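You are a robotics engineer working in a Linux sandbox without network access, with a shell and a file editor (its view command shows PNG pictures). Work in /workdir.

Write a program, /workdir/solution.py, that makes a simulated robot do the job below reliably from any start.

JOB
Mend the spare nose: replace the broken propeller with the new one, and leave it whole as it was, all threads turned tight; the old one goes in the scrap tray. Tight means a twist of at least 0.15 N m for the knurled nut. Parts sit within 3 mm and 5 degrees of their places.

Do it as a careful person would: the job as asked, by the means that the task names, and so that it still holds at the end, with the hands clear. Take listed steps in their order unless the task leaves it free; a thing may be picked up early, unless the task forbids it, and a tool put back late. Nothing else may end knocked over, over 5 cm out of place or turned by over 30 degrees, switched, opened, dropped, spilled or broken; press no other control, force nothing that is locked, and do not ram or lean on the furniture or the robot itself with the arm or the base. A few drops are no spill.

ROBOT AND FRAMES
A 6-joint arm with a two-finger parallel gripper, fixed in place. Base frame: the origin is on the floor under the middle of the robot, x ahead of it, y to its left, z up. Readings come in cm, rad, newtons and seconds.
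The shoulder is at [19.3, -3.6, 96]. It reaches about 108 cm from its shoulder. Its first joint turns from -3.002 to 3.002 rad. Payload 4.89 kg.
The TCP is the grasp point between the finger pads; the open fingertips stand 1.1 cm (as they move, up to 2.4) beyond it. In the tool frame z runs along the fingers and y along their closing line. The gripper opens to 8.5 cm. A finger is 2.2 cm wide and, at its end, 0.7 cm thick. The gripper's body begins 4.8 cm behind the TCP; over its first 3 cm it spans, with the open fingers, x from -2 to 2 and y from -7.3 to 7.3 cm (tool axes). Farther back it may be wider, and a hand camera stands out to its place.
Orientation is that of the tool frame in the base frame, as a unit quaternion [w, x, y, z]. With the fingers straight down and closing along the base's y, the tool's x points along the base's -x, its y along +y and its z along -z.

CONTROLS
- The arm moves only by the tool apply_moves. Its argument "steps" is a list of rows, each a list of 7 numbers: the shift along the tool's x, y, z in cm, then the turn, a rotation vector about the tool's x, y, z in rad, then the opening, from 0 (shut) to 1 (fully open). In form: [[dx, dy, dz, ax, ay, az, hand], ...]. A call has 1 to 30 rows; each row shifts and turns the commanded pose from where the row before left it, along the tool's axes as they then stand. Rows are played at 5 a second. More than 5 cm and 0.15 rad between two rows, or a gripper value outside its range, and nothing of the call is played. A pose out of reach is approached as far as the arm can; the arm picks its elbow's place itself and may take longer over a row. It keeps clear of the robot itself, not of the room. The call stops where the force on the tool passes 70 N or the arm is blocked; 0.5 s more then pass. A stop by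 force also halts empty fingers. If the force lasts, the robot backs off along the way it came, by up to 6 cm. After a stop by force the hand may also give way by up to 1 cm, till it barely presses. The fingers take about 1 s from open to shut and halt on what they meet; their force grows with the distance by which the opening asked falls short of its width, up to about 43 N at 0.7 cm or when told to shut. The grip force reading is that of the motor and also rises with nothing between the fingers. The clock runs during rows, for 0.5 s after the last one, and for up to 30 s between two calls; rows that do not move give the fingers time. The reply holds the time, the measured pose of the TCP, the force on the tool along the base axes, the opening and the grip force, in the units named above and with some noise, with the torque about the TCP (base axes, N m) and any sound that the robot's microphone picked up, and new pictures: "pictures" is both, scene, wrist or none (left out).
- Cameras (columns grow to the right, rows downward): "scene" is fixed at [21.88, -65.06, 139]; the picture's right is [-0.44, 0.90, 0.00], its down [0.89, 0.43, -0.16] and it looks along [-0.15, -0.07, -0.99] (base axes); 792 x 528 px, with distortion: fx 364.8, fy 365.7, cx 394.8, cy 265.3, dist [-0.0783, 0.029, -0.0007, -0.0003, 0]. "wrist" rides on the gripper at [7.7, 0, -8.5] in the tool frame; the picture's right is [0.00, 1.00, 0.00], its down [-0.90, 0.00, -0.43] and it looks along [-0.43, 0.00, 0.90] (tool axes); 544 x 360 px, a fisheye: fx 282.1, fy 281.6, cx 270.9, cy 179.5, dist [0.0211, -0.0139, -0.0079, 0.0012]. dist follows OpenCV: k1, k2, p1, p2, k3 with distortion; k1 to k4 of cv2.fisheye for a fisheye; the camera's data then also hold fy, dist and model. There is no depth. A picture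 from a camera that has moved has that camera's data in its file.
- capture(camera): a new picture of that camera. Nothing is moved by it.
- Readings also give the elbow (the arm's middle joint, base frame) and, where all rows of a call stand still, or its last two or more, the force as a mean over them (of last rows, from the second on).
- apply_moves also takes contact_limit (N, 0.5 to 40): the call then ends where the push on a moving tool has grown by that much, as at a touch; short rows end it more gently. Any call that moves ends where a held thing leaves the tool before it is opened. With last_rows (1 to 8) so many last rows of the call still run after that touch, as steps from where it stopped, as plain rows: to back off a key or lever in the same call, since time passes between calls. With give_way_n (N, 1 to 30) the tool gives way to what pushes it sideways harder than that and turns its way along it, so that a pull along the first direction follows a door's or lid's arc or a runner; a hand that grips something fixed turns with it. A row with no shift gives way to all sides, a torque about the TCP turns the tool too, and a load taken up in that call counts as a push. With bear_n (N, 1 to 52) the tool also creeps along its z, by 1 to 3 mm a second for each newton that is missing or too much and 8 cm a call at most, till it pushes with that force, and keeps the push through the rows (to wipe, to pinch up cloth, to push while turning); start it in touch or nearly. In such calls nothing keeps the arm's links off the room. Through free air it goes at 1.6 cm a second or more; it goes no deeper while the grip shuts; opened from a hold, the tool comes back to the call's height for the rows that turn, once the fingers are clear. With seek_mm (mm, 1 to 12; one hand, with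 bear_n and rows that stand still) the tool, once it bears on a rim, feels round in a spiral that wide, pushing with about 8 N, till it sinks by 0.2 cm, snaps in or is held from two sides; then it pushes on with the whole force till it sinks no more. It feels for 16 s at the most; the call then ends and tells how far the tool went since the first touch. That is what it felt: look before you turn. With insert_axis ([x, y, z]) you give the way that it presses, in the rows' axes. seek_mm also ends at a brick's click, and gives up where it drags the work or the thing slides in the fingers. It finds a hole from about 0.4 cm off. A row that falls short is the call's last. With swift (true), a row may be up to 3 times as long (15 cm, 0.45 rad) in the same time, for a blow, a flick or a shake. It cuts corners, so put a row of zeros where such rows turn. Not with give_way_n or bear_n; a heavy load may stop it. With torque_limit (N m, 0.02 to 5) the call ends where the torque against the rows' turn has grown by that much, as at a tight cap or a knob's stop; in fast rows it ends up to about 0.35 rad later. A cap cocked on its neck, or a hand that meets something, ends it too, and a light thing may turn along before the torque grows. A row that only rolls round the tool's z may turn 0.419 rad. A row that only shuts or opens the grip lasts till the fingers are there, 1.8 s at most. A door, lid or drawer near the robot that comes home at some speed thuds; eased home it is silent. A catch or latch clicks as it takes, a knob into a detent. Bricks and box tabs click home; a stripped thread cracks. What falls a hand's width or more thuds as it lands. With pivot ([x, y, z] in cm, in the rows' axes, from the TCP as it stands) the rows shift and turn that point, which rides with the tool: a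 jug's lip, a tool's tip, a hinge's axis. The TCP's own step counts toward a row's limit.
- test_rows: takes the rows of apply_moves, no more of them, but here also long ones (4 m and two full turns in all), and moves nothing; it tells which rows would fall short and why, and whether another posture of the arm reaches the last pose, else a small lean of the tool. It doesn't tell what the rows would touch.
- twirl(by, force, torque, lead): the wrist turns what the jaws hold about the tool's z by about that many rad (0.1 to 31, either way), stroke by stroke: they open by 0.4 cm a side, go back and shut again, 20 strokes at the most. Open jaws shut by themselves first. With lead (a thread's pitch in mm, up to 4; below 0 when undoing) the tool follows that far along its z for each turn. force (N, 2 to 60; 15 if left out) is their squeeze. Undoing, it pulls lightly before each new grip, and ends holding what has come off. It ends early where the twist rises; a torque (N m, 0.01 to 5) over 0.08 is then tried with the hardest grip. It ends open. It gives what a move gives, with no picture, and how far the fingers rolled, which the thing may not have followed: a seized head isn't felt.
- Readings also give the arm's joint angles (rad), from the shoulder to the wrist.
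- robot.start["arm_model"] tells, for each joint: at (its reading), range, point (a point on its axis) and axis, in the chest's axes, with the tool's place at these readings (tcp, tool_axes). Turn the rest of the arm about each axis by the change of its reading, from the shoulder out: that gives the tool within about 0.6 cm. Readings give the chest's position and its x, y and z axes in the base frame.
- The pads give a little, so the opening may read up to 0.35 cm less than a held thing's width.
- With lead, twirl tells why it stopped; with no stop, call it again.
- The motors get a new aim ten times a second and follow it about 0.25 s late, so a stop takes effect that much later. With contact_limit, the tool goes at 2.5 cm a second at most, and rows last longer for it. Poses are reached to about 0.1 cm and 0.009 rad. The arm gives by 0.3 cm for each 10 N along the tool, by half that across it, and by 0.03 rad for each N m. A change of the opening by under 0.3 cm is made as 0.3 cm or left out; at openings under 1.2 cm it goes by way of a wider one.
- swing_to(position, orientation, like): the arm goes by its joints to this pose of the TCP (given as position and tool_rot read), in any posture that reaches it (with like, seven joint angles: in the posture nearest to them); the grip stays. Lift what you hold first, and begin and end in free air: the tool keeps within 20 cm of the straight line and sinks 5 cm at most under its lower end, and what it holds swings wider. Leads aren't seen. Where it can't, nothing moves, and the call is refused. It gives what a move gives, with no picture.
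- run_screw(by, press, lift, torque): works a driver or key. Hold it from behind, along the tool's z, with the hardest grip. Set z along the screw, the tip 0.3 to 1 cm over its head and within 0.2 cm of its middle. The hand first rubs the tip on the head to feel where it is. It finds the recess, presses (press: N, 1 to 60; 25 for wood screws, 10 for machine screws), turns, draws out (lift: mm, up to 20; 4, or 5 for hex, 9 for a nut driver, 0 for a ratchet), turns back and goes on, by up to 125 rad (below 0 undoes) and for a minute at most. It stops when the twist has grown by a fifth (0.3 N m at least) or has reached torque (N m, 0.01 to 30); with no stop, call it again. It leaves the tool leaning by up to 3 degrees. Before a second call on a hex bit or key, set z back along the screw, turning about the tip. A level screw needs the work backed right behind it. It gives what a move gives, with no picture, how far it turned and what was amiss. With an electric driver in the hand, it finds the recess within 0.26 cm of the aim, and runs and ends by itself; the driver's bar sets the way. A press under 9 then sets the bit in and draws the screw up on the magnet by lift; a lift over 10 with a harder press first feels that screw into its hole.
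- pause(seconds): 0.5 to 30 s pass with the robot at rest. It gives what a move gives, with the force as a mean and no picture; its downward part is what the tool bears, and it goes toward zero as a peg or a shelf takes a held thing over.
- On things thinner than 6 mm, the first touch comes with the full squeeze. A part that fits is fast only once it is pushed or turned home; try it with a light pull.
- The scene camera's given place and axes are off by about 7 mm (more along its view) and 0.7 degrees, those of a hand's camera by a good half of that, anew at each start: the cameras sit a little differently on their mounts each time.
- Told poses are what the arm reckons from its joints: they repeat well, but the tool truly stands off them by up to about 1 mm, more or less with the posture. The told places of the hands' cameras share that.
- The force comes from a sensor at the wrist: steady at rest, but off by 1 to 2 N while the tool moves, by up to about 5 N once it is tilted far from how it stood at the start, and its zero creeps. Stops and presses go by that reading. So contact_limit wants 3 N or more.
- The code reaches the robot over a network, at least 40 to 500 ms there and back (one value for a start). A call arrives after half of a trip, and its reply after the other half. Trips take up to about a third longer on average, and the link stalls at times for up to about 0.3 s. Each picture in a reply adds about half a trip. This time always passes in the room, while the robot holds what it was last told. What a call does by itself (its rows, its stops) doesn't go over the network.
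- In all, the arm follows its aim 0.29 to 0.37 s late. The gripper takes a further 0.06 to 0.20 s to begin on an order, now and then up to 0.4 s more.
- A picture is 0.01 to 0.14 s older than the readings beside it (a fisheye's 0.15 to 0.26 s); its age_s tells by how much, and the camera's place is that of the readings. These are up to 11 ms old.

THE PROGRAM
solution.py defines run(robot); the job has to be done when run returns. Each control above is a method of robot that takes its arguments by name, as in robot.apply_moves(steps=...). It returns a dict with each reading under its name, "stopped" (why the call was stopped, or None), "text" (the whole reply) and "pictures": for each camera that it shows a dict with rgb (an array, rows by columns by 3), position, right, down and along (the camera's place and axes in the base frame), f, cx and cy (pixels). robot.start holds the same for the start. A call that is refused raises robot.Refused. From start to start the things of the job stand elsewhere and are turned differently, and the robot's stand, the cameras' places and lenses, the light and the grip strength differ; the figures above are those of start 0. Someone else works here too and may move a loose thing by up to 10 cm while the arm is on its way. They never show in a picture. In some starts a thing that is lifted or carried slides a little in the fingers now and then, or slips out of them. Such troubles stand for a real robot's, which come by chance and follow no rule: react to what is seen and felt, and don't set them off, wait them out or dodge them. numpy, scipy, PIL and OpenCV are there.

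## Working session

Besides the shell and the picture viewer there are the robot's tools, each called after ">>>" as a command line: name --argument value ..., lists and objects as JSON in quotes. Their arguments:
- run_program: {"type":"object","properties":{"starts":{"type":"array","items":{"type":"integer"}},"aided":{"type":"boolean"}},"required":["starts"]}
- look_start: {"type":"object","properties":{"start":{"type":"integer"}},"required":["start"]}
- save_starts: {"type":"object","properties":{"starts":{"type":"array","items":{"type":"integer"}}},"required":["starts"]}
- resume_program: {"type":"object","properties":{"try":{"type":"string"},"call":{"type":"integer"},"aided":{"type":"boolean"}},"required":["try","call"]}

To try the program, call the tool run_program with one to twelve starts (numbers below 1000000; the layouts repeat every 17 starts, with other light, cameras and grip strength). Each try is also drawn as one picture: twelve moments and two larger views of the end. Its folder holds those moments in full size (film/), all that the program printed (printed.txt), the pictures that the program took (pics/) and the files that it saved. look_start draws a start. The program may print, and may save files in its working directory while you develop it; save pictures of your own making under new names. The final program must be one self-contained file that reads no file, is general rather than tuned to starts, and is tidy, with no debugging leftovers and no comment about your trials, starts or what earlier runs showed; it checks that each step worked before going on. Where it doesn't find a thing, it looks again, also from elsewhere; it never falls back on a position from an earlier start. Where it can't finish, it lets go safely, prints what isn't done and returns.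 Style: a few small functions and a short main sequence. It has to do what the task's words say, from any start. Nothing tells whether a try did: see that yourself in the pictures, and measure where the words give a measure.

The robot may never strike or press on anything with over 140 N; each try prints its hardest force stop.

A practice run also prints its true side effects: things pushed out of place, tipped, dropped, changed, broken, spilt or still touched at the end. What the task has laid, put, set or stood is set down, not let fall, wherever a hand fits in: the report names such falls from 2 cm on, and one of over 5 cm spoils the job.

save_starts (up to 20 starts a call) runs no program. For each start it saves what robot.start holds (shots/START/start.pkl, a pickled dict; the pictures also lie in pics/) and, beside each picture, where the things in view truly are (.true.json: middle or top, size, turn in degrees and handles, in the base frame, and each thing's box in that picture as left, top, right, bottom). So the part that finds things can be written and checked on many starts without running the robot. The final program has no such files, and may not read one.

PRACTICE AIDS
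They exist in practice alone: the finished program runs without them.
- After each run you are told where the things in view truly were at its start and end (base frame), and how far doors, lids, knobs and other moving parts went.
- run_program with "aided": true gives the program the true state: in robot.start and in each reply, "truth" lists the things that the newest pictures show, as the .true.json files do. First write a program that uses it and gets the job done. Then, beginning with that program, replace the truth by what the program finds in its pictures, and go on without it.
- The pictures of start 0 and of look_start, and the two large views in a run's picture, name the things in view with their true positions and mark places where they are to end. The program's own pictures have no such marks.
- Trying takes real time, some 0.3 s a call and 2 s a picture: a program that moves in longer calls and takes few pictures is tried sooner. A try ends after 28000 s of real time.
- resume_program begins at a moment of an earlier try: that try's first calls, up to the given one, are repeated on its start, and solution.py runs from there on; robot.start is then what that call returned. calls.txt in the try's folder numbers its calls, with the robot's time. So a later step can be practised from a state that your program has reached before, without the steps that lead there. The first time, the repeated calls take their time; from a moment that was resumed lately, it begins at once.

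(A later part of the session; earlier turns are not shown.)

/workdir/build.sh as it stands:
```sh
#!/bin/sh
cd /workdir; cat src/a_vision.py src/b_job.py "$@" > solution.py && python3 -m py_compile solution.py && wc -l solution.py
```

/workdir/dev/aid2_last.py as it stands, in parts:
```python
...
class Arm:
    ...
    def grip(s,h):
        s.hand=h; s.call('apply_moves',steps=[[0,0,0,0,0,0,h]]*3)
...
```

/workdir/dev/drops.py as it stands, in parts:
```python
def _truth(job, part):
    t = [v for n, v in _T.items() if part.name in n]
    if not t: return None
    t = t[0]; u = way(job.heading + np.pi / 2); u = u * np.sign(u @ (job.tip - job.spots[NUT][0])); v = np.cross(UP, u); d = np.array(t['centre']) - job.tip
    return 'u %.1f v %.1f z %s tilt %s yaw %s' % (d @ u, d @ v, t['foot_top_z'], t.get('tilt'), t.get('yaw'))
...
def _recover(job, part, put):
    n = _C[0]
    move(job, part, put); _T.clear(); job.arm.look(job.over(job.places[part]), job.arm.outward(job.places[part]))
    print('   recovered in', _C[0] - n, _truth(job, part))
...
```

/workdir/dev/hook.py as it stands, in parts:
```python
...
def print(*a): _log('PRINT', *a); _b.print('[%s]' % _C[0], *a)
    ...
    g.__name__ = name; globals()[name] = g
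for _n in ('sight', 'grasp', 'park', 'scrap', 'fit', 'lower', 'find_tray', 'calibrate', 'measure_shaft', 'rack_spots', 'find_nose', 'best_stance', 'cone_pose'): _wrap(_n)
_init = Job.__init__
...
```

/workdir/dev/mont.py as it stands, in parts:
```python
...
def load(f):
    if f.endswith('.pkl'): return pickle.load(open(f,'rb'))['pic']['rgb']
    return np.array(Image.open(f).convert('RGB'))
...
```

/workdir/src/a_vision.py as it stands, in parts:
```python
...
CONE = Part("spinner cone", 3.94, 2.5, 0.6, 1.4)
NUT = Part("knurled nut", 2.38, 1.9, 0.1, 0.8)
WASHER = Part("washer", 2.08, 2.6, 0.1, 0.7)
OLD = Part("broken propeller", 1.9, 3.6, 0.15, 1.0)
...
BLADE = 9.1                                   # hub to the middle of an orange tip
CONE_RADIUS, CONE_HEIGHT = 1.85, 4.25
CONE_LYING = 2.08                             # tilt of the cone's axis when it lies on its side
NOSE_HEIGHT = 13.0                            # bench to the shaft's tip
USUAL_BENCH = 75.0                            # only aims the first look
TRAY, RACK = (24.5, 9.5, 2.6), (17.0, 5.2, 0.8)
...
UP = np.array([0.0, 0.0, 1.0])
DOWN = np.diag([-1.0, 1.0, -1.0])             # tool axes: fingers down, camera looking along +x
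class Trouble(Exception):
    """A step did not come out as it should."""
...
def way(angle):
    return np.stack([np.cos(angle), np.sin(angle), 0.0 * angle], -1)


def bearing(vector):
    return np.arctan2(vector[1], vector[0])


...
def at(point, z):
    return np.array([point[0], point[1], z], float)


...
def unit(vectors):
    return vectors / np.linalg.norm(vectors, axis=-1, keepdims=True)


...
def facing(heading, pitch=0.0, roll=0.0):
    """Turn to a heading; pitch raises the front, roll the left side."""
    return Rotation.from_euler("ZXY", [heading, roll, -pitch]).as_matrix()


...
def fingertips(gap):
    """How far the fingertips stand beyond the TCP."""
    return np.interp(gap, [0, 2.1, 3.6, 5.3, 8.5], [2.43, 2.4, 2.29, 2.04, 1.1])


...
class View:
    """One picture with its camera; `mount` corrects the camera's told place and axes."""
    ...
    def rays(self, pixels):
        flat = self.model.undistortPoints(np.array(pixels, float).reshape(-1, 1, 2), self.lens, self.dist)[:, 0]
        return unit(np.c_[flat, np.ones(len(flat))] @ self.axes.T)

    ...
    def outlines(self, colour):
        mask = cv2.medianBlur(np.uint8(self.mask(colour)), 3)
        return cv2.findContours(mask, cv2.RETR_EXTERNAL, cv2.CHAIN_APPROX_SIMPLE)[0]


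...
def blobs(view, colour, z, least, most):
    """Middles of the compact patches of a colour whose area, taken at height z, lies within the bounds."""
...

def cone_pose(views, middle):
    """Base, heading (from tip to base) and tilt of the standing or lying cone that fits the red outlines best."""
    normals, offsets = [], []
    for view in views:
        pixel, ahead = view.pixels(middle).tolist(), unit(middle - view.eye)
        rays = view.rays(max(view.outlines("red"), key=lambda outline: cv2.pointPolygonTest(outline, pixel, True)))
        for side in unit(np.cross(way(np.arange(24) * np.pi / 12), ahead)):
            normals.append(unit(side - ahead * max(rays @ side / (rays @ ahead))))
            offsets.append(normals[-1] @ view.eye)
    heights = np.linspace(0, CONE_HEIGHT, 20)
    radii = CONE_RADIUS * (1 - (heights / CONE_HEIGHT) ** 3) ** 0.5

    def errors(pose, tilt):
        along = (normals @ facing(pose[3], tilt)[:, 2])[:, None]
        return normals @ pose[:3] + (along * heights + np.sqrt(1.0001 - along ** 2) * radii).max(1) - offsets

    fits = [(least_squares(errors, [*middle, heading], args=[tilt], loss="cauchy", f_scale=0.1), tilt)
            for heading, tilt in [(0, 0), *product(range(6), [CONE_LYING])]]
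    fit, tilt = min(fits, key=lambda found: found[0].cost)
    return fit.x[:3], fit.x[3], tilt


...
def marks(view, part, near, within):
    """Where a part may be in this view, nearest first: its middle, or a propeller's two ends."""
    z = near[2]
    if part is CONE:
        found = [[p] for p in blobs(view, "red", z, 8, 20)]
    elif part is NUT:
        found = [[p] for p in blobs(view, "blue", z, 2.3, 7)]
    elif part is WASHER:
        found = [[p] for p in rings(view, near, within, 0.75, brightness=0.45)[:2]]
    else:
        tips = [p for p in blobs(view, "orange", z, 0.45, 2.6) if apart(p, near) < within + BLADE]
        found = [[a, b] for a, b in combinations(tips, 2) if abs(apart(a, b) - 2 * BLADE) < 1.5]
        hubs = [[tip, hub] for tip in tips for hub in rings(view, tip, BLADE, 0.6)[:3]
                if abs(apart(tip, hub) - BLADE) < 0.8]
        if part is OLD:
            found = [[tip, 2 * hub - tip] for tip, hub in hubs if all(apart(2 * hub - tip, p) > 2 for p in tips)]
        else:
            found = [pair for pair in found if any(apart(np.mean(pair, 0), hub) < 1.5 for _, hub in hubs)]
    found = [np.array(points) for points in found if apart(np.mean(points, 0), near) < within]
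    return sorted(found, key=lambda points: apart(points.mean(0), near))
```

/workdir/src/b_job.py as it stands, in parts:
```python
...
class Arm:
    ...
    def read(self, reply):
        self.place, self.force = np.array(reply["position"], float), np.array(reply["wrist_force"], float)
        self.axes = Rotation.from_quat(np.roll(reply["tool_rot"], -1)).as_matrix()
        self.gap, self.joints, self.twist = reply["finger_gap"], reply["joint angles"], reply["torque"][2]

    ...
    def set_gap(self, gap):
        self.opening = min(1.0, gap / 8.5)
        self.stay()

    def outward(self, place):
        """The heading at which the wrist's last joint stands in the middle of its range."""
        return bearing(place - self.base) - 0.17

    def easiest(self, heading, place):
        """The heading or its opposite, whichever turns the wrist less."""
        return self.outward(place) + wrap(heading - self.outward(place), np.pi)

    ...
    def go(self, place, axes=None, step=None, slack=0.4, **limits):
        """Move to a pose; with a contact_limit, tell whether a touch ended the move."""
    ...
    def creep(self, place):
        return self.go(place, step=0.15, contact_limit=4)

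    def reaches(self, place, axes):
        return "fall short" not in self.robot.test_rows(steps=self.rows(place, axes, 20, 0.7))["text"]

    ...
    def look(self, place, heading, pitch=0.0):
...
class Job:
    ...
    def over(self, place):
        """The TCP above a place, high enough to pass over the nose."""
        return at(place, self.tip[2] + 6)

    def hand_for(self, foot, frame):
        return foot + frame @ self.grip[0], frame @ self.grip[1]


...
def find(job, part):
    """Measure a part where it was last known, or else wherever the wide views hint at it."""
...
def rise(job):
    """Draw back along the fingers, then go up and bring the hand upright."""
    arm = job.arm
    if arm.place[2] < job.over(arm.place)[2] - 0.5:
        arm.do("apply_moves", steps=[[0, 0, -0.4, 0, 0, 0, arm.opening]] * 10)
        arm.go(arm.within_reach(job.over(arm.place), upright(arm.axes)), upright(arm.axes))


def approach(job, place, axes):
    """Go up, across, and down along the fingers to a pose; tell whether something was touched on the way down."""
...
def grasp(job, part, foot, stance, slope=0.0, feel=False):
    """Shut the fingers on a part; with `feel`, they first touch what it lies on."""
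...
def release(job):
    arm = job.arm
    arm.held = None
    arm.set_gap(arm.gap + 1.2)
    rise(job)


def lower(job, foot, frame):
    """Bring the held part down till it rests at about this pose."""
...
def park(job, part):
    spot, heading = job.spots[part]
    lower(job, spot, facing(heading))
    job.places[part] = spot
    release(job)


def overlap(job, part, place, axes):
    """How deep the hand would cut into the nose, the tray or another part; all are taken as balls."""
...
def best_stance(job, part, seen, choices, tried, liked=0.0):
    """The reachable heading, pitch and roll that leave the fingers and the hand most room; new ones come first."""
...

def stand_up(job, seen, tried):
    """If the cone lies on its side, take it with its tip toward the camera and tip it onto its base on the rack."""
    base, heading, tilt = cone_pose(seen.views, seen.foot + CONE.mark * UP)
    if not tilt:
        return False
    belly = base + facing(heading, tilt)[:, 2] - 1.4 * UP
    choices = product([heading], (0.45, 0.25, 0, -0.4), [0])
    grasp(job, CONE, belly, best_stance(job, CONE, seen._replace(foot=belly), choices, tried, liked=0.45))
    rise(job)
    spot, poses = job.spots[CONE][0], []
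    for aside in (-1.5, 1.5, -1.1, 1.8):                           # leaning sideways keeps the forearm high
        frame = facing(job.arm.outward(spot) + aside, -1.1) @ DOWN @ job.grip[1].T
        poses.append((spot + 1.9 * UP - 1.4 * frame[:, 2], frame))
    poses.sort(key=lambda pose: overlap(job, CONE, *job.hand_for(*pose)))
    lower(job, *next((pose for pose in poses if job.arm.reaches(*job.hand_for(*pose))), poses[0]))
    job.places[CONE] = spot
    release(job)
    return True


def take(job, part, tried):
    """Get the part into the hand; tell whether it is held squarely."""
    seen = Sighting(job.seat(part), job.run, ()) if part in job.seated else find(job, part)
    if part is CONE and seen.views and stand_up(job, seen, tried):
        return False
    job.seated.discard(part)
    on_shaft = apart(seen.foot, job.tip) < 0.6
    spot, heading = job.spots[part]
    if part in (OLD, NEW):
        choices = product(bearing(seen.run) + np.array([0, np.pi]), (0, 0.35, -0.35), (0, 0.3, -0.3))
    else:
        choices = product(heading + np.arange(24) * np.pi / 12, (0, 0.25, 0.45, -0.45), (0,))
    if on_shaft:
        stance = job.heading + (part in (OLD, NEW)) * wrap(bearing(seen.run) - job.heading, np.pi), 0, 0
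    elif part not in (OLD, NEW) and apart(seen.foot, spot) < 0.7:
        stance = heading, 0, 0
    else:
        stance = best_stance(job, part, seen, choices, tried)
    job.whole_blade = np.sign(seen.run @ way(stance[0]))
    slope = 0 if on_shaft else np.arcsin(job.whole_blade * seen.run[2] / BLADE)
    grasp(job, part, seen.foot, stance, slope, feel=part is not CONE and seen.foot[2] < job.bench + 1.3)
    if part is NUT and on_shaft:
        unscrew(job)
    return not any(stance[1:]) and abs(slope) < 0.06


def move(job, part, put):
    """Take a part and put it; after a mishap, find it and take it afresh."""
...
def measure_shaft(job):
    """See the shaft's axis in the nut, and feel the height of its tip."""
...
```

View /tmp/v.png

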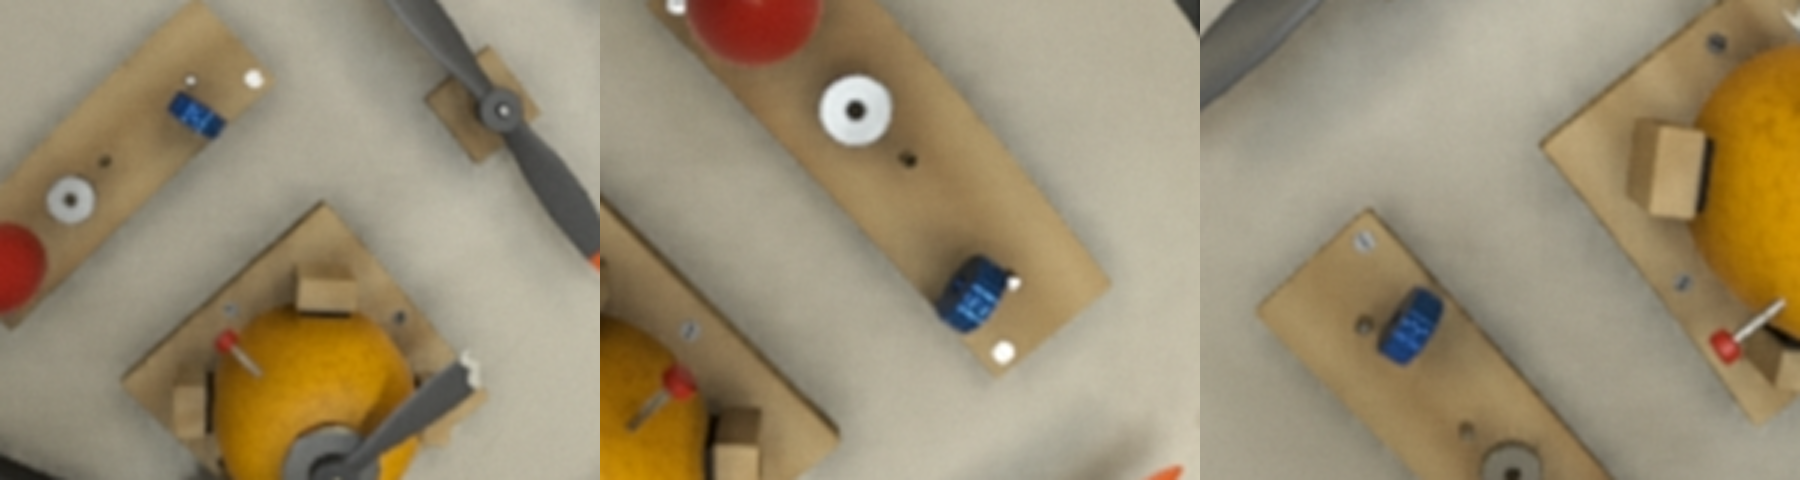

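```bash
cd /workdir && cp src/a_vision.py dev/a_vision_v24.py && cp src/b_job.py dev/b_job_v24.py && python3 - <<'E'
p='src/a_vision.py'; s=open(p).read()
s=s.replace('''CONE_RADIUS, CONE_HEIGHT = 1.85, 4.25
CONE_LYING = 2.08                             # tilt of the cone's axis when it lies on its side
''','''# taper: the higher, the more like a cylinder; lying: tilt of its axis on its side; belly: where to grip it then
Shape = namedtuple("Shape", "colour radius height taper lying belly")
SHAPES = {CONE: Shape("red", 1.85, 4.25, 3, 2.08, 1.0), NUT: Shape("blue", 1.1, 0.9, 60, np.pi / 2, 0.45)}
''')
s=s.replace('''USUAL_BENCH = 75.0 ''','''CRADLE = 6.5                                  # half the side of its square plate
USUAL_BENCH = 75.0 ''')
s=s.replace('''def cone_pose(views, middle):
    """Base, heading (from tip to base) and tilt of the standing or lying cone that fits the red outlines best."""''','''def fit_shape(views, shape, middle):
    """Base, heading (from top to base) and tilt of the standing or lying shape that fits its outlines best."""''')
s=s.replace('''        rays = view.rays(max(view.outlines("red"), key=lambda outline: cv2.pointPolygonTest(outline, pixel, True)))''','''        rays = view.rays(max(view.outlines(shape.colour), key=lambda line: cv2.pointPolygonTest(line, pixel, True)))''')
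s=s.replace('''    heights = np.linspace(0, CONE_HEIGHT, 20)
    radii = CONE_RADIUS * (1 - (heights / CONE_HEIGHT) ** 3) ** 0.5''','''    heights = np.linspace(0, shape.height, 20)
    radii = shape.radius * (1 - (heights / shape.height) ** shape.taper) ** 0.5''')
s=s.replace("*product(range(6), [CONE_LYING])","*product(range(6), [shape.lying])")
s=s.replace('blobs(view, "blue", z, 2.3, 7)','blobs(view, "blue", z, 1.1, 7)')
open(p,'w').write(s)

p='src/b_job.py'; s=open(p).read()
a=s.index('def stand_up'); b=s.index('def take(')
s=s[:a]+'''def drag_clear(job, part, foot):
    """If a part has fallen too near the cradle to be gripped, draw it away under the shut fingertips."""
    arm = job.arm
    inward = max(way(job.heading + np.arange(4) * np.pi / 2), key=lambda side: side @ (job.tip - foot))
    room = inward @ (job.tip - foot) - CRADLE
    if room > 1.7 or foot[2] > job.bench + 2.5:
        return False
    heading = arm.easiest(bearing(inward), foot)
    ahead = np.sign(way(heading) @ inward)
    axes = facing(heading, 0.6 * ahead) @ DOWN
    place = foot + part.mark * UP - 0.5 * inward - axes @ [1.1 * ahead, 0, fingertips(0)]
    arm.set_gap(0)
    if approach(job, place + 1.2 * UP, axes) or not arm.creep(place - UP):
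        raise Trouble("the fingers cannot get at it")
    arm.go(arm.place - (3 - room) * inward - 0.1 * UP, step=0.4, contact_limit=12)
    rise(job)
    return True


def stand_up(job, part, seen, tried):
    """If a part lies on its side, take it with its top toward the camera and tip it onto its base on the rack."""
    base, heading, tilt = fit_shape(seen.views, SHAPES[part], seen.foot + part.mark * UP)
    if not tilt:
        return False
    depth = part.hold + 0.8
    foot = base + SHAPES[part].belly * facing(heading, tilt)[:, 2] - depth * UP
    choices = product([heading], (0.45, 0.25, 0, -0.4), [0])
    grasp(job, part, foot, best_stance(job, part, seen._replace(foot=foot), choices, tried, liked=0.45))
    rise(job)
    spot, poses = job.spots[part][0], []
    for aside in (-1.5, 1.5, -1.1, 1.8):                           # leaning sideways keeps the forearm high
        frame = facing(job.arm.outward(spot) + aside, -1.1) @ DOWN @ job.grip[1].T
        poses.append((spot + 1.9 * UP - depth * frame[:, 2], frame))
    poses.sort(key=lambda pose: overlap(job, part, *job.hand_for(*pose)))
    lower(job, *next((pose for pose in poses if job.arm.reaches(*job.hand_for(*pose))), poses[0]))
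    job.places[part] = spot
    release(job)
    return True


'''+s[b:]
s=s.replace('''    if part is CONE and seen.views and stand_up(job, seen, tried):
        return False
''','''    if part in (NUT, WASHER) and drag_clear(job, part, seen.foot):
        return False
    if part in SHAPES and seen.views and stand_up(job, part, seen, tried):
        return False
''')
open(p,'w').write(s)
E
sed -i "s/'cone_pose'/'fit_shape', 'drag_clear'/" dev/hook.py
cat > dev/nutfit.py <<'E'
import sys,pickle,glob,re; sys.path.insert(0,'src')
from a_vision import *
np.set_printoptions(precision=2,suppress=True)
def V(r,k):
    d=pickle.load(open(f'{r}/{k:03d}.pkl','rb')); return View(d['pic'],d['mount']),d
import a_vision
costs=[]
ls=a_vision.least_squares
def spy(*a,**k):
    r=ls(*a,**k); costs.append(r.cost); return r
a_vision.least_squares=spy
def test(r,i,j,foot):
    vs=[V(r,i)[0],V(r,j)[0]]; costs.clear()
    b,h,t=fit_shape(vs,SHAPES[NUT],np.array(foot)+0.8*UP)
    print(r,i,j,np.array(foot),b,round(np.degrees(h)%180),round(t,2),'stand %.3f lie %.3f'%(costs[0],min(costs[1:])))
test('runs/025_start103',19,20,[18.1,-54.9,75.2]); test('runs/025_start103',20,21,[18.1,-54.9,75.2])
for f in sorted(glob.glob('runs/02[05]_*/log.txt')):
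    L=open(f).read().split('\n'); pics=[]; nut=False
    for l in L:
        if l.startswith('SIGHT'): nut='nut' in l
        if l.startswith('  pic'): pics.append(int(l.split()[1]))
        if nut and l.startswith(' -> sight'):
            foot=list(map(float,re.findall(r'-?\d+\.\d*',l)[:3]))
            if foot[2]<80: test(f[:-8],pics[-2],pics[-1],foot)
E
python3 dev/nutfit.py
```

```text
runs/025_start103 19 20 [ 18.1 -54.9  75.2] [ 18.44 -54.64  75.85] 63 1.57 stand 0.399 lie 0.191
runs/025_start103 20 21 [ 18.1 -54.9  75.2] [ 18.03 -55.4   75.74] 63 1.57 stand 0.414 lie 0.195
runs/020_start102 26 27 [ 12.39 -65.73  74.86] [ 12.4  -65.73  75.21] 0 0 stand 0.028 lie 0.229
runs/020_start103 26 27 [ 16.12 -55.44  74.75] [ 16.12 -55.44  75.12] 0 0 stand 0.057 lie 0.233
runs/020_start104 26 27 [ 50.74 -42.81  74.65] [ 50.74 -42.81  75.03] 0 0 stand 0.030 lie 0.251
runs/020_start105 26 27 [ 12.31 -72.68  74.71] [ 12.31 -72.67  75.07] 0 0 stand 0.059 lie 0.239
runs/020_start106 31 32 [ 50.58 -42.47  74.8 ] [ 50.58 -42.47  75.17] 0 0 stand 0.038 lie 0.240
runs/020_start107 26 27 [ 16.19 -55.44  74.7 ] [ 16.19 -55.44  75.06] 0 0 stand 0.037 lie 0.245
runs/020_start108 26 27 [ 12.49 -73.21  74.75] [ 12.49 -73.21  75.09] 0 0 stand 0.041 lie 0.232
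runs/020_start109 26 27 [ 45.57 -37.31  74.71] [ 45.58 -37.31  75.09] 0 0 stand 0.041 lie 0.228
runs/020_start110 26 27 [ 50.41 -42.69  74.87] [ 50.41 -42.68  75.17] 0 0 stand 0.053 lie 0.228
runs/020_start111 26 27 [ 12.41 -73.    74.97] [ 12.41 -72.99  75.33] 0 0 stand 0.029 lie 0.242
runs/020_start112 26 27 [ 19.45 -58.77  74.88] [ 19.47 -58.77  75.17] 0 0 stand 0.062 lie 0.219
runs/020_start113 26 27 [ 16.19 -69.27  74.72] [ 16.2  -69.28  75.05] 0 0 stand 0.073 lie 0.230
runs/025_start103 16 17 [ 16.24 -55.43  74.55] [ 16.24 -55.44  74.92] 0 0 stand 0.055 lie 0.229
runs/025_start108 16 17 [ 12.54 -73.16  74.88] [ 12.55 -73.16  75.21] 0 0 stand 0.046 lie 0.235
runs/025_start108 22 23 [ 19.39 -73.57  74.1 ] [ 19.39 -73.57  74.47] 0 0 stand 0.023 lie 0.252
runs/025_start108 24 25 [ 11.89 -73.66  74.95] [ 11.89 -73.66  75.28] 0 0 stand 0.066 lie 0.231
runs/025_start115 16 17 [  8.89 -62.35  74.67] [  8.9  -62.34  74.97] 0 0 stand 0.042 lie 0.227
runs/025_start115 20 21 [  6.75 -71.17  73.75] [  6.76 -71.17  74.11] 0 0 stand 0.021 lie 0.241
runs/025_start117 16 17 [ 12.55 -72.99  74.86] [ 12.56 -72.99  75.16] 0 0 stand 0.055 lie 0.235
```

```bash
cd /workdir && cat > dev/plan_near.py <<'E'

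def _edge(job, rng):
    arm = job.arm; seen = find(job, NUT); spot = job.spots[NUT][0]
    h = arm.outward(spot) + 1.5
    grasp(job, NUT, seen.foot, (h, 0.45, 0), feel=True); rise(job)
    frame = facing(h, -1.12) @ DOWN @ job.grip[1].T
    lower(job, spot + 1.2 * UP - 0.5 * frame[:, 2] + 1.0 * way(h), frame); release(job)
    _T.clear(); arm.look(at(arm.place, 104), arm.outward(arm.place)); print('EDGE', _truth(job, NUT))
def _near(job, part, rng):
    arm = job.arm
    while not take(job, part, []):
        if arm.held: park(job, part)
    rise(job)
    u = unit(at(job.tip - job.spots[WASHER][0], 0)); a = bearing(-u) + rng.uniform(-0.45, 0.45)
    p = at(job.tip + rng.uniform(5.5, 7.8) * way(a), job.tip[2] - 2)
    axes = facing(arm.easiest(bearing(u), p)) @ DOWN
    arm.go(job.over(p), axes); arm.go(p, axes, step=0.5, contact_limit=4); release(job); job.places[part] = at(p, job.bench)
    _T.clear(); arm.look(at(arm.place, 104), arm.outward(arm.place)); print('DROPPED', part.name, _truth(job, part))
def PLAN(job, rng):
    move(job, CONE, park); measure_shaft(job); move(job, NUT, park); move(job, WASHER, park)
    _edge(job, rng); _recover(job, NUT, park)
    for k in range(6):
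        part = (WASHER, NUT)[k % 2]
        _near(job, part, rng); _recover(job, part, park)
E
./build.sh dev/hook.py dev/drops.py dev/plan_near.py
```

```text
1026 solution.py
```

>>> run_program --starts '[104,107,108]' --aided true

```text
start 104: the program ran to its end; ended at 457 s after 130 calls; force stops 0; side effects: none; picture: runs/026_start104/film.png
truly, at the start (base frame, cm): new propeller middle [59.9, -31.0, 76.5], turned 0.0 degrees; spinner cone middle [64.9, -46.0, 86.8], turned -90.0 degrees; broken propeller middle [64.9, -47.3, 83.9], turned -90.0 degrees; scrap tray top [62.9, -69.5, 74.4], turned -90.0 degrees; red tape gun middle [60.3, -17.6, 76.9], turned 2.0 degrees
truly, at the end (base frame, cm): new propeller middle [59.9, -31.0, 76.5], turned 0.0 degrees; thick washer middle [50.6, -47.7, 75.1], turned -90.0 degrees; knurled nut middle [50.5, -42.8, 75.3], turned -33.0 degrees; spinner cone middle [50.6, -52.1, 77.1], turned -90.0 degrees; broken propeller middle [64.6, -47.3, 83.9], turned -102.0 degrees; scrap tray top [62.9, -69.5, 74.4], turned -90.0 degrees; red tape gun middle [60.3, -17.6, 76.9], turned 2.0 degrees; propeller leaflet middle [89.2, -51.0, 87.3], turned -95.0 degrees
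truly, parts that move: brown carton right wall turns from 90 (shut) to 0 (open) degrees: 2 at the start, 2 to 2 on the way, 2 at the end; brown carton right top flap turns from 90 (shut) to 0 (open) degrees: -0 at the start, -0 to -0 on the way, -0 at the end; brown carton right bottom flap turns from 90 (shut) to 0 (open) degrees: -0 at the start, -0 to -0 on the way, -0 at the end; brown carton back wall turns from 90 (shut) to 0 (open) degrees: 178 at the start, 178 to 178 on the way, 178 at the end; brown carton back top flap turns from 90 (shut) to 0 (open) degrees: 0 at the start, 0 to 0 on the way, 0 at the end; brown carton back bottom flap turns from 90 (shut) to 0 (open) degrees: 0 at the start, 0 to 0 on the way, 0 at the end
[118] FAILED something is in the way

start 107: the program ran to its end; ended at 494 s after 137 calls; force stops 0; side effects: none; picture: runs/026_start107/film.png
truly, at the start (base frame, cm): new propeller middle [31.0, -53.7, 76.5], turned -45.0 degrees; spinner cone middle [24.0, -67.8, 86.8], turned -135.0 degrees; broken propeller middle [23.0, -68.8, 83.9], turned -135.0 degrees; scrap tray top [6.9, -82.3, 74.4], turned -107.0 degrees
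truly, at the end (base frame, cm): new propeller middle [31.0, -53.7, 76.5], turned -45.0 degrees; thick washer middle [12.6, -58.9, 75.1], turned -135.0 degrees; knurled nut middle [15.0, -55.3, 75.3], turned -3.0 degrees; spinner cone middle [9.4, -62.1, 77.1], turned -150.0 degrees; broken propeller middle [23.0, -68.8, 83.9], turned -135.0 degrees; scrap tray top [6.9, -82.3, 74.4], turned -107.0 degrees; red tape gun middle [40.8, -44.4, 76.9], turned -43.0 degrees; propeller leaflet middle [39.7, -86.8, 87.3], turned -138.0 degrees
truly, parts that move: brown carton back wall turns from 90 (shut) to 0 (open) degrees: 178 at the start, 178 to 178 on the way, 178 at the end; brown carton back bottom flap turns from 90 (shut) to 0 (open) degrees: 0 at the start, 0 to 0 on the way, 0 at the end; brown carton back top flap turns from 90 (shut) to 0 (open) degrees: 0 at the start, 0 to 0 on the way, 0 at the end; brown carton front bottom flap turns from 90 (shut) to 0 (open) degrees: 0 at the start, 0 to 0 on the way, 0 at the end; brown carton left wall turns from 90 (shut) to 0 (open) degrees: 2 at the start, 2 to 2 on the way, 2 at the end; brown carton left bottom flap turns from 90 (shut) to 0 (open) degrees: 0 at the start, 0 to 0 on the way, 0 at the end; brown carton right wall turns from 90 (shut) to 0 (open) degrees: 2 at the start, 2 to 2 on the way, 2 at the end; brown carton right top flap turns from 90 (shut) to 0 (open) degrees: -0 at the start, -0 to -0 on the way, -0 at the end
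[78] knurled nut: it slipped out of the fingers
[132] FAILED it slipped out of the fingers

start 108: the program ran to its end; ended at 488 s after 180 calls; force stops 0; side effects: none; picture: runs/026_start108/film.png
truly, at the start (base frame, cm): new propeller middle [27.5, -71.4, 76.5], turned -45.0 degrees; spinner cone middle [20.4, -85.5, 86.8], turned -135.0 degrees; broken propeller middle [19.5, -86.4, 83.9], turned -135.0 degrees; scrap tray top [12.5, -96.4, 74.4], turned -127.0 degrees; red tape gun middle [37.2, -62.1, 76.9], turned -43.0 degrees; brown carton back bottom flap middle [45.1, -39.1, 75.0], turned to 0.0 degrees (shut 90.0, open 0.0); brown carton back wall middle [50.7, -44.7, 75.0], turned to 178.0 degrees (shut 90.0, open 0.0); brown carton back top flap middle [56.3, -50.3, 75.0], turned to 0.0 degrees (shut 90.0, open 0.0)
truly, at the end (base frame, cm): new propeller middle [27.5, -71.4, 76.5], turned -45.0 degrees; thick washer middle [9.1, -76.4, 75.1], turned -135.0 degrees; knurled nut middle [12.5, -73.1, 75.3], turned -98.0 degrees; spinner cone middle [5.9, -79.6, 77.1], turned -135.0 degrees; broken propeller middle [19.2, -86.2, 83.9], turned -148.0 degrees; scrap tray top [12.5, -96.4, 74.4], turned -127.0 degrees; red tape gun middle [37.2, -62.1, 76.9], turned -43.0 degrees; scrap tray middle [12.5, -96.4, 75.3], turned -127.0 degrees
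truly, parts that move: brown carton back bottom flap turns from 90 (shut) to 0 (open) degrees: 0 at the start, 0 to 0 on the way, 0 at the end; brown carton back wall turns from 90 (shut) to 0 (open) degrees: 178 at the start, 178 to 178 on the way, 178 at the end; brown carton back top flap turns from 90 (shut) to 0 (open) degrees: 0 at the start, 0 to 0 on the way, 0 at the end; brown carton right wall turns from 90 (shut) to 0 (open) degrees: 2 at the start, 2 to 2 on the way, 2 at the end; brown carton right top flap turns from 90 (shut) to 0 (open) degrees: -0 at the start, -0 to -0 on the way, -0 at the end; brown carton right bottom flap turns from 90 (shut) to 0 (open) degrees: -0 at the start, -0 to -0 on the way, -0 at the end
[112] washer: it slipped out of the fingers
[163] FAILED something is in the way
```

```bash
cd /workdir && for s in 104 107 108; do echo == $s; grep -B14 -A2 "PRINT FAILED" runs/026_start$s/log.txt | grep -v "^ ->" | cut -c1-200; done; grep -B5 -A12 "PRINT knurled nut: it sl" runs/026_start107/log.txt | cut -c1-200;  grep -B5 -A12 "PRINT washer: it sl" runs/026_start108/log.txt | cut -c1-200
```

```text
== 104
    truth [50.5, -42.7, 75.3] [74.8, 75.8] 90.0 0
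GRASP knurled nut [ 50.65 -42.87  74.76] [0.57 0.45 0.  ] {'feel': True}
  #108 apply 390.2 [50.64, -42.74, 93.01] [-0.3, 0.1, -0.2] 0.0 3.92 q7 1.5 
  #109 apply 395.7 [47.45, -44.89, 93.07] [0.9, 0.3, -0.5] 0.0 3.92 q7 -1.6 
  #110 apply 400.4 [47.48, -44.91, 84.23] [0.6, 0.0, 0.6] 0.02 3.92 q7 -1.8 {'contact_limit': 5}
  #111 apply 403.9 [49.72, -43.5, 78.76] [0.9, 0.6, 1.1] 0.0 3.92 q7 -1.8 {'contact_limit': 5}
  #112 apply 407.5 [50.13, -43.23, 77.34] [1.2, 0.3, 1.8] 0.03 3.92 q7 -1.8 {'contact_limit': 4}
  #113 apply 408.8 [50.13, -43.21, 77.54] [0.4, 0.7, 0.4] -0.03 3.92 q7 -1.8 
  #114 apply 410.8 [50.13, -43.22, 77.55] [0.3, 0.9, 0.3] -0.04 2.48 q7 -1.8 
  #115 apply 413.7 [48.62, -44.21, 81.17] [1.3, 0.6, 0.8] 0.01 2.48 q7 -1.8 
  #116 apply 416.0 [48.65, -44.2, 93.07] [0.1, -0.5, 0.3] -0.01 2.48 q7 -1.6 
LOWER [ 51.   -42.49  75.88] 
  #117 apply 418.3 [57.85, -38.08, 93.02] [0.1, 0.0, -0.1] -0.02 2.48 q7 -1.4 
  #118 apply 424.1 [57.94, -38.19, 82.08] [-2.7, -0.8, 0.9] 0.05 2.48 q7 -0.9 {'contact_limit': 5}
PRINT FAILED something is in the way
PARK knurled nut 
LOWER [ 50.58 -42.76  74.68] 
== 107
  pic 18
  #123 apply 457.6 [16.09, -55.38, 93.01] [-0.1, -0.8, 0.2] 0.01 8.52 q7 1.5 
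  pic 19
    truth [16.2, -55.3, 75.3] [74.8, 75.8] -1.0 0
GRASP knurled nut [ 16.25 -55.38  74.66] [-0.06  0.45  0.  ] {'feel': True}
  #125 apply 460.3 [16.09, -55.38, 93.01] [-0.2, -0.8, 0.2] 0.02 3.84 q7 1.5 
  #126 apply 465.8 [12.47, -55.15, 93.03] [-0.1, -0.5, 0.2] 0.02 3.84 q7 -1.6 
  #127 apply 470.5 [12.5, -55.12, 84.16] [-1.4, -0.1, -0.4] 0.03 3.84 q7 -1.9 {'contact_limit': 5}
  #128 apply 474.2 [15.12, -55.23, 78.72] [-1.6, 1.1, 0.4] -0.07 3.84 q7 -1.8 {'contact_limit': 5}
  #129 apply 477.8 [15.53, -55.35, 77.34] [-1.4, 0.1, 0.8] -0.01 3.84 q7 -1.8 {'contact_limit': 4}
  #130 apply 479.1 [15.52, -55.35, 77.59] [-1.4, 0.4, -0.2] -0.02 3.84 q7 -1.8 
  #131 apply 481.2 [15.52, -55.36, 77.59] [-1.2, -0.2, -0.1] 0.02 2.4 q7 -1.8 
  #132 apply 483.4 [14.24, -55.23, 80.25] [-1.3, 0.3, 0.5] -0.01 0.0 q7 -1.8  stopped in row 8: the held thing left the tool; the commanded pose is now the measured one
PRINT FAILED it slipped out of the fingers
  #133 apply 485.3 [14.23, -55.22, 80.26] [-1.4, 0.1, 0.3] 0.01 1.2 q7 -1.8 
  #134 apply 488.2 [12.51, -55.05, 83.81] [-0.9, 0.3, -0.2] -0.02 1.2 q7 -1.9 
== 108
    truth [12.6, -73.0, 75.3] [74.8, 75.8] 45.0 0
GRASP knurled nut [ 12.59 -73.16  74.79] [-0.15  0.45  0.  ] {'feel': True}
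  #148 apply 422.6 [12.58, -73.02, 92.99] [1.0, 0.3, 0.3] 0.03 3.84 q7 1.6 
  #150 apply 428.1 [8.94, -72.6, 92.96] [0.7, -0.2, 0.1] 0.02 3.84 q7 -1.6 
  #152 apply 432.9 [8.8, -72.65, 84.34] [0.9, 0.5, -0.1] 0.0 3.84 q7 -1.7 {'contact_limit': 5}
  #153 apply 436.4 [11.45, -72.99, 78.76] [0.3, 0.2, 0.0] 0.01 3.84 q7 -1.7 {'contact_limit': 5}
  #154 apply 439.9 [12.01, -73.04, 77.3] [0.4, 0.2, 0.7] 0.02 3.84 q7 -1.7 {'contact_limit': 4}
  #155 apply 441.0 [12.02, -73.03, 77.51] [0.6, -0.6, 0.2] 0.04 3.84 q7 -1.7 
  #156 apply 442.8 [12.03, -73.03, 77.53] [0.8, -1.1, 0.2] 0.05 2.48 q7 -1.7 
  #157 apply 445.5 [10.3, -72.72, 81.11] [1.0, 0.0, -0.5] 0.0 2.48 q7 -1.7 
  #159 apply 447.8 [10.25, -72.66, 93.0] [0.9, 0.1, 0.5] 0.01 2.48 q7 -1.6 
LOWER [ 13.03 -73.11  75.98] 
  #161 apply 450.1 [21.05, -74.36, 93.0] [0.6, 0.1, 0.4] 0.03 2.48 q7 -1.4 
  #163 apply 455.9 [21.0, -74.47, 81.8] [0.0, -0.3, 3.1] -0.06 2.48 q7 -0.8 {'contact_limit': 5}
PRINT FAILED something is in the way
PARK knurled nut 
LOWER [ 12.53 -73.04  74.79] 
LOWER [ 16.1  -55.36  74.64] 
  #74 apply 332.2 [23.99, -67.77, 92.81] [-0.7, -0.8, -0.1] 0.0 2.35 q7 -2.7 
  #76 apply 333.8 [24.01, -67.77, 93.0] [-0.5, -0.5, 0.1] 0.01 2.35 q7 -2.7 
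  #77 apply 340.2 [16.12, -55.37, 93.0] [-0.1, -0.4, 0.4] 0.01 2.35 q7 0.7 
  #78 apply 344.6 [16.13, -55.35, 84.71] [-0.3, -0.3, 0.4] 0.02 0.0 q7 0.7 {'contact_limit': 5} stopped in row 18: the held thing left the tool; the commanded pose is now the measured one
PRINT knurled nut: it slipped out of the fingers
  #79 apply 346.5 [16.13, -55.35, 84.71] [-0.4, -0.6, 0.1] 0.02 1.2 q7 0.7 
  #80 apply 349.4 [16.14, -55.34, 88.7] [-0.3, -0.1, -0.2] 0.0 1.2 q7 0.7 
  #81 apply 350.9 [16.14, -55.32, 93.06] [-0.1, -0.8, 0.0] 0.0 1.2 q7 0.7 
SIGHT knurled nut [ 16.13 -55.35  74.04] 
  #82 apply 355.4 [16.17, -55.33, 93.06] [-0.5, -0.2, -0.2] -0.01 8.52 q7 -1.6 
  pic 16
  #84 apply 361.5 [16.18, -55.3, 93.04] [-0.4, -0.8, -0.4] 0.01 8.52 q7 1.5 
  pic 17
 -> sight [ 15.03 -55.2   74.63] [0. 0. 0.]
    truth [15.0, -55.1, 75.3] [74.8, 75.8] 58.0 0
DRAG_CLEAR knurled nut [ 15.03 -55.2   74.63] 
 -> drag_clear False
PARK washer 
LOWER [  9.07 -76.5   74.79] 
  #108 apply 349.1 [20.42, -85.55, 90.9] [0.4, -0.2, -0.2] -0.01 2.07 q7 0.8 
  #110 apply 350.6 [20.43, -85.59, 93.0] [0.8, -0.7, -0.6] 0.0 2.07 q7 0.8 
  #112 apply 353.2 [9.08, -76.44, 93.05] [0.7, -0.7, 0.3] 0.0 0.0 q7 0.7  heard: thud stopped in row 9: the held thing left the tool; the commanded pose is now the measured one
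PRINT washer: it slipped out of the fingers
  #113 apply 354.9 [9.08, -76.45, 93.06] [0.7, -0.6, 0.2] 0.0 1.19 q7 0.7 
SIGHT washer [  9.08 -76.44  74.  ] 
  #115 apply 359.3 [9.07, -76.42, 93.05] [0.8, -0.5, -0.3] 0.01 8.47 q7 -1.6 
  pic 16
  #118 apply 365.7 [9.05, -76.42, 93.07] [0.6, -0.6, 0.0] 0.02 8.47 q7 1.6 
  pic 17
 -> sight [  9.48 -76.64  74.87] [0. 0. 0.]
    truth [9.5, -76.5, 75.1] [74.8, 75.5] -135.0 0
DRAG_CLEAR washer [  9.48 -76.64  74.87] 
 -> drag_clear False
GRASP washer [  9.48 -76.64  74.87] [-2.36  0.    0.  ] 0.0 {'feel': np.True_}
  #120 apply 368.7 [9.05, -76.42, 93.07] [0.6, -0.5, 0.3] 0.02 3.57 q7 1.6 
```

```bash
cd /workdir && python3 - <<'E'
p='src/a_vision.py'; s=open(p).read()
s=s.replace('''# taper: the higher, the more like a cylinder; lying: tilt of its axis on its side; belly: where to grip it then
Shape = namedtuple("Shape", "colour radius height taper lying belly")
SHAPES = {CONE: Shape("red", 1.85, 4.25, 3, 2.08, 1.0), NUT: Shape("blue", 1.1, 0.9, 60, np.pi / 2, 0.45)}
''','''# taper: the higher, the more like a cylinder; on its side: the tilt of its axis, where along that it is gripped,
# and how far the hand leans to right it
Shape = namedtuple("Shape", "colour radius height taper lying belly lean")
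SHAPES = {CONE: Shape("red", 1.85, 4.25, 3, 2.08, 1.0, 1.1), NUT: Shape("blue", 1.1, 0.9, 60, np.pi / 2, 0.45, 0.55)}
''')
open(p,'w').write(s)
p='src/b_job.py'; s=open(p).read()
s=s.replace('''    base, heading, tilt = fit_shape(seen.views, SHAPES[part], seen.foot + part.mark * UP)
    if not tilt:
        return False
    depth = part.hold + 0.8
    foot = base + SHAPES[part].belly * facing''','''    shape, depth = SHAPES[part], part.hold + 0.8
    base, heading, tilt = fit_shape(seen.views, shape, seen.foot + part.mark * UP)
    if not tilt:
        return False
    foot = base + shape.belly * facing''')
s=s.replace("facing(job.arm.outward(spot) + aside, -1.1) @","facing(job.arm.outward(spot) + aside, -shape.lean) @")
open(p,'w').write(s)
p='dev/plan_near.py'; s=open(p).read()
s=s.replace('''    frame = facing(h, -1.12) @ DOWN @ job.grip[1].T
    lower(job, spot + 1.2 * UP - 0.5 * frame[:, 2] + 1.0 * way(h), frame); release(job)''','''    spot = job.spots[OLD][0] + 4 * unit(job.spots[NUT][0] - job.spots[CONE][0]) * 0; poses = []
    for aside in (-1.5, 1.5, -1.1, 1.8):
        frame = facing(arm.outward(spot) + aside, -1.12) @ DOWN @ job.grip[1].T
        poses.append((spot + 1.2 * UP - 0.5 * frame[:, 2], frame))
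    poses.sort(key=lambda pose: overlap(job, NUT, *job.hand_for(*pose)))
    lower(job, *next((pose for pose in poses if job.arm.reaches(*job.hand_for(*pose))), poses[0])); release(job); job.places[NUT] = spot''')
s=s.replace("    _edge(job, rng); _recover(job, NUT, park)\n","""    try: _edge(job, rng)
    except Trouble as t: print('edge:', t)
    _recover(job, NUT, park)
""")
open(p,'w').write(s)
E
./build.sh dev/hook.py dev/drops.py dev/plan_near.py
```

```text
1033 solution.py
```

>>> run_program --starts '[104,108,113]' --aided true

```text
start 104: the program ran to its end; ended at 967 s after 374 calls; force stops 0; side effects: none; picture: runs/027_start104/film.png
truly, at the start (base frame, cm): new propeller middle [59.9, -31.0, 76.5], turned 0.0 degrees; spinner cone middle [64.9, -46.0, 86.8], turned -90.0 degrees; broken propeller middle [64.9, -47.3, 83.9], turned -90.0 degrees; scrap tray top [62.9, -69.5, 74.4], turned -90.0 degrees; red tape gun middle [60.3, -17.6, 76.9], turned 2.0 degrees
truly, at the end (base frame, cm): new propeller middle [59.9, -31.0, 76.5], turned 0.0 degrees; thick washer middle [58.9, -49.2, 76.2], turned -82.0 degrees; knurled nut middle [50.5, -42.7, 75.3], turned 92.0 degrees; spinner cone middle [50.6, -52.1, 77.1], turned -90.0 degrees; broken propeller middle [64.9, -47.3, 83.9], turned -90.0 degrees; scrap tray top [59.2, -69.8, 74.4], turned -92.0 degrees; red tape gun middle [60.3, -17.6, 76.9], turned 2.0 degrees; propeller leaflet middle [89.2, -51.0, 87.3], turned -95.0 degrees
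truly, parts that move: brown carton right wall turns from 90 (shut) to 0 (open) degrees: 2 at the start, 2 to 2 on the way, 2 at the end; brown carton right top flap turns from 90 (shut) to 0 (open) degrees: -0 at the start, -0 to -0 on the way, -0 at the end; brown carton right bottom flap turns from 90 (shut) to 0 (open) degrees: -0 at the start, -0 to -0 on the way, -0 at the end; brown carton back wall turns from 90 (shut) to 0 (open) degrees: 178 at the start, 178 to 178 on the way, 178 at the end; brown carton back top flap turns from 90 (shut) to 0 (open) degrees: 0 at the start, 0 to 0 on the way, 0 at the end; brown carton back bottom flap turns from 90 (shut) to 0 (open) degrees: 0 at the start, 0 to 0 on the way, 0 at the end
[126] EDGE u -19.9 v 2.6 z [73.5, 76.9] tilt 90 yaw -55.0
[169]    recovered in 43 u -14.5 v 3.2 z [74.8, 75.8] tilt 0 yaw 92.0
[189] DROPPED washer u -6.1 v -3.2 z [74.9, 77.6] tilt 90 yaw -82.0
[214] washer: something is in the way of the hand
[231] washer: something is in the way of the hand
[248] washer: something is in the way of the hand
[266] washer: something is in the way of the hand
[285] washer: something is in the way of the hand
[305] washer: something is in the way of the hand
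[325] washer: something is in the way of the hand
[345] washer: something is in the way of the hand
[367] washer: something is in the way of the fingers
[371] FAILED gave up on the washer

start 108: the program ran to its end; ended at 826 s after 360 calls; force stops 0; side effects: none; picture: runs/027_start108/film.png
truly, at the start (base frame, cm): new propeller middle [27.5, -71.4, 76.5], turned -45.0 degrees; spinner cone middle [20.4, -85.5, 86.8], turned -135.0 degrees; broken propeller middle [19.5, -86.4, 83.9], turned -135.0 degrees; scrap tray top [12.5, -96.4, 74.4], turned -127.0 degrees; red tape gun middle [37.2, -62.1, 76.9], turned -43.0 degrees; brown carton back bottom flap middle [45.1, -39.1, 75.0], turned to 0.0 degrees (shut 90.0, open 0.0); brown carton back wall middle [50.7, -44.7, 75.0], turned to 178.0 degrees (shut 90.0, open 0.0); brown carton back top flap middle [56.3, -50.3, 75.0], turned to 0.0 degrees (shut 90.0, open 0.0)
truly, at the end (base frame, cm): new propeller middle [27.5, -71.4, 76.5], turned -45.0 degrees; thick washer middle [17.2, -80.8, 75.5], turned -104.0 degrees; knurled nut middle [12.6, -73.0, 75.3], turned -82.0 degrees; spinner cone middle [5.8, -79.7, 77.1], turned -135.0 degrees; broken propeller middle [19.5, -86.4, 83.9], turned -135.0 degrees; scrap tray top [12.5, -96.4, 74.4], turned -127.0 degrees; red tape gun middle [37.2, -62.1, 76.9], turned -43.0 degrees; scrap tray middle [12.5, -96.4, 75.3], turned -127.0 degrees
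truly, parts that move: brown carton back bottom flap turns from 90 (shut) to 0 (open) degrees: 0 at the start, 0 to 0 on the way, 0 at the end; brown carton back wall turns from 90 (shut) to 0 (open) degrees: 178 at the start, 178 to 178 on the way, 178 at the end; brown carton back top flap turns from 90 (shut) to 0 (open) degrees: 0 at the start, 0 to 0 on the way, 0 at the end; brown carton right wall turns from 90 (shut) to 0 (open) degrees: 2 at the start, 2 to 2 on the way, 2 at the end; brown carton right top flap turns from 90 (shut) to 0 (open) degrees: -0 at the start, -0 to -0 on the way, -0 at the end; brown carton right bottom flap turns from 90 (shut) to 0 (open) degrees: -0 at the start, -0 to -0 on the way, -0 at the end
[142] edge: the arm did not get there
[185]    recovered in 43 u -14.4 v 3.3 z [74.8, 75.8] tilt 0 yaw -82.0
[212] DROPPED washer u -5.6 v 1.0 z [75.2, 75.9] tilt 180 yaw -104.0
[224] washer: the fingers cannot get at it
[240] washer: the fingers cannot get at it
[256] washer: the fingers cannot get at it
[272] washer: the fingers cannot get at it
[288] washer: the fingers cannot get at it
[304] washer: the fingers cannot get at it
[320] washer: the fingers cannot get at it
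[336] washer: the fingers cannot get at it
[352] washer: the fingers cannot get at it
[356] FAILED gave up on the washer

start 113: the program ran to its end; ended at 965 s after 459 calls; force stops 0; side effects: none; picture: runs/027_start113/film.png
truly, at the start (base frame, cm): new propeller middle [31.0, -67.8, 76.5], turned -45.0 degrees; spinner cone middle [24.0, -82.0, 86.8], turned -135.0 degrees; broken propeller middle [23.0, -82.9, 83.9], turned -135.0 degrees; scrap tray top [4.9, -90.6, 74.4], turned -124.0 degrees; brown carton back bottom flap middle [48.6, -35.5, 75.0], turned to 0.0 degrees (shut 90.0, open 0.0)
truly, at the end (base frame, cm): new propeller middle [12.6, -72.6, 75.3], turned -165.0 degrees; thick washer middle [18.8, -79.6, 76.3], turned 139.0 degrees; knurled nut middle [16.0, -69.4, 75.3], turned -165.0 degrees; spinner cone middle [10.2, -77.4, 77.1], turned -133.0 degrees; broken propeller middle [23.0, -82.9, 83.9], turned -135.0 degrees; scrap tray top [1.5, -88.7, 74.4], turned -126.0 degrees; red tape gun middle [40.8, -58.6, 76.9], turned -43.0 degrees; scrap tray middle [1.5, -88.7, 75.3], turned -126.0 degrees
truly, parts that move: brown carton back bottom flap turns from 90 (shut) to 0 (open) degrees: 0 at the start, 0 to 0 on the way, 0 at the end; brown carton right wall turns from 90 (shut) to 0 (open) degrees: 2 at the start, 2 to 2 on the way, 2 at the end; brown carton right top flap turns from 90 (shut) to 0 (open) degrees: -0 at the start, -0 to -0 on the way, -0 at the end; brown carton right bottom flap turns from 90 (shut) to 0 (open) degrees: -0 at the start, -0 to -0 on the way, -0 at the end; brown carton back wall turns from 90 (shut) to 0 (open) degrees: 178 at the start, 178 to 178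 on the way, 178 at the end; brown carton back top flap turns from 90 (shut) to 0 (open) degrees: 0 at the start, 0 to 0 on the way, 0 at the end
[91] knurled nut: it slipped out of the fingers
[161] edge: the arm did not get there
[201]    recovered in 40 u -14.6 v 3.2 z [74.8, 75.8] tilt 0 yaw -165.0
[228] DROPPED washer u -5.4 v -2.0 z [75.1, 77.5] tilt 58 yaw 139.0
[275] washer: something is in the way
[322] washer: something is in the way of the hand
[339] washer: something is in the way of the hand
[356] washer: something is in the way of the hand
[373] washer: something is in the way of the hand
[392] washer: something is in the way of the fingers
[411] washer: something is in the way of the hand
[431] washer: something is in the way of the hand
[451] washer: something is in the way of the hand
[455] FAILED gave up on the washer
```

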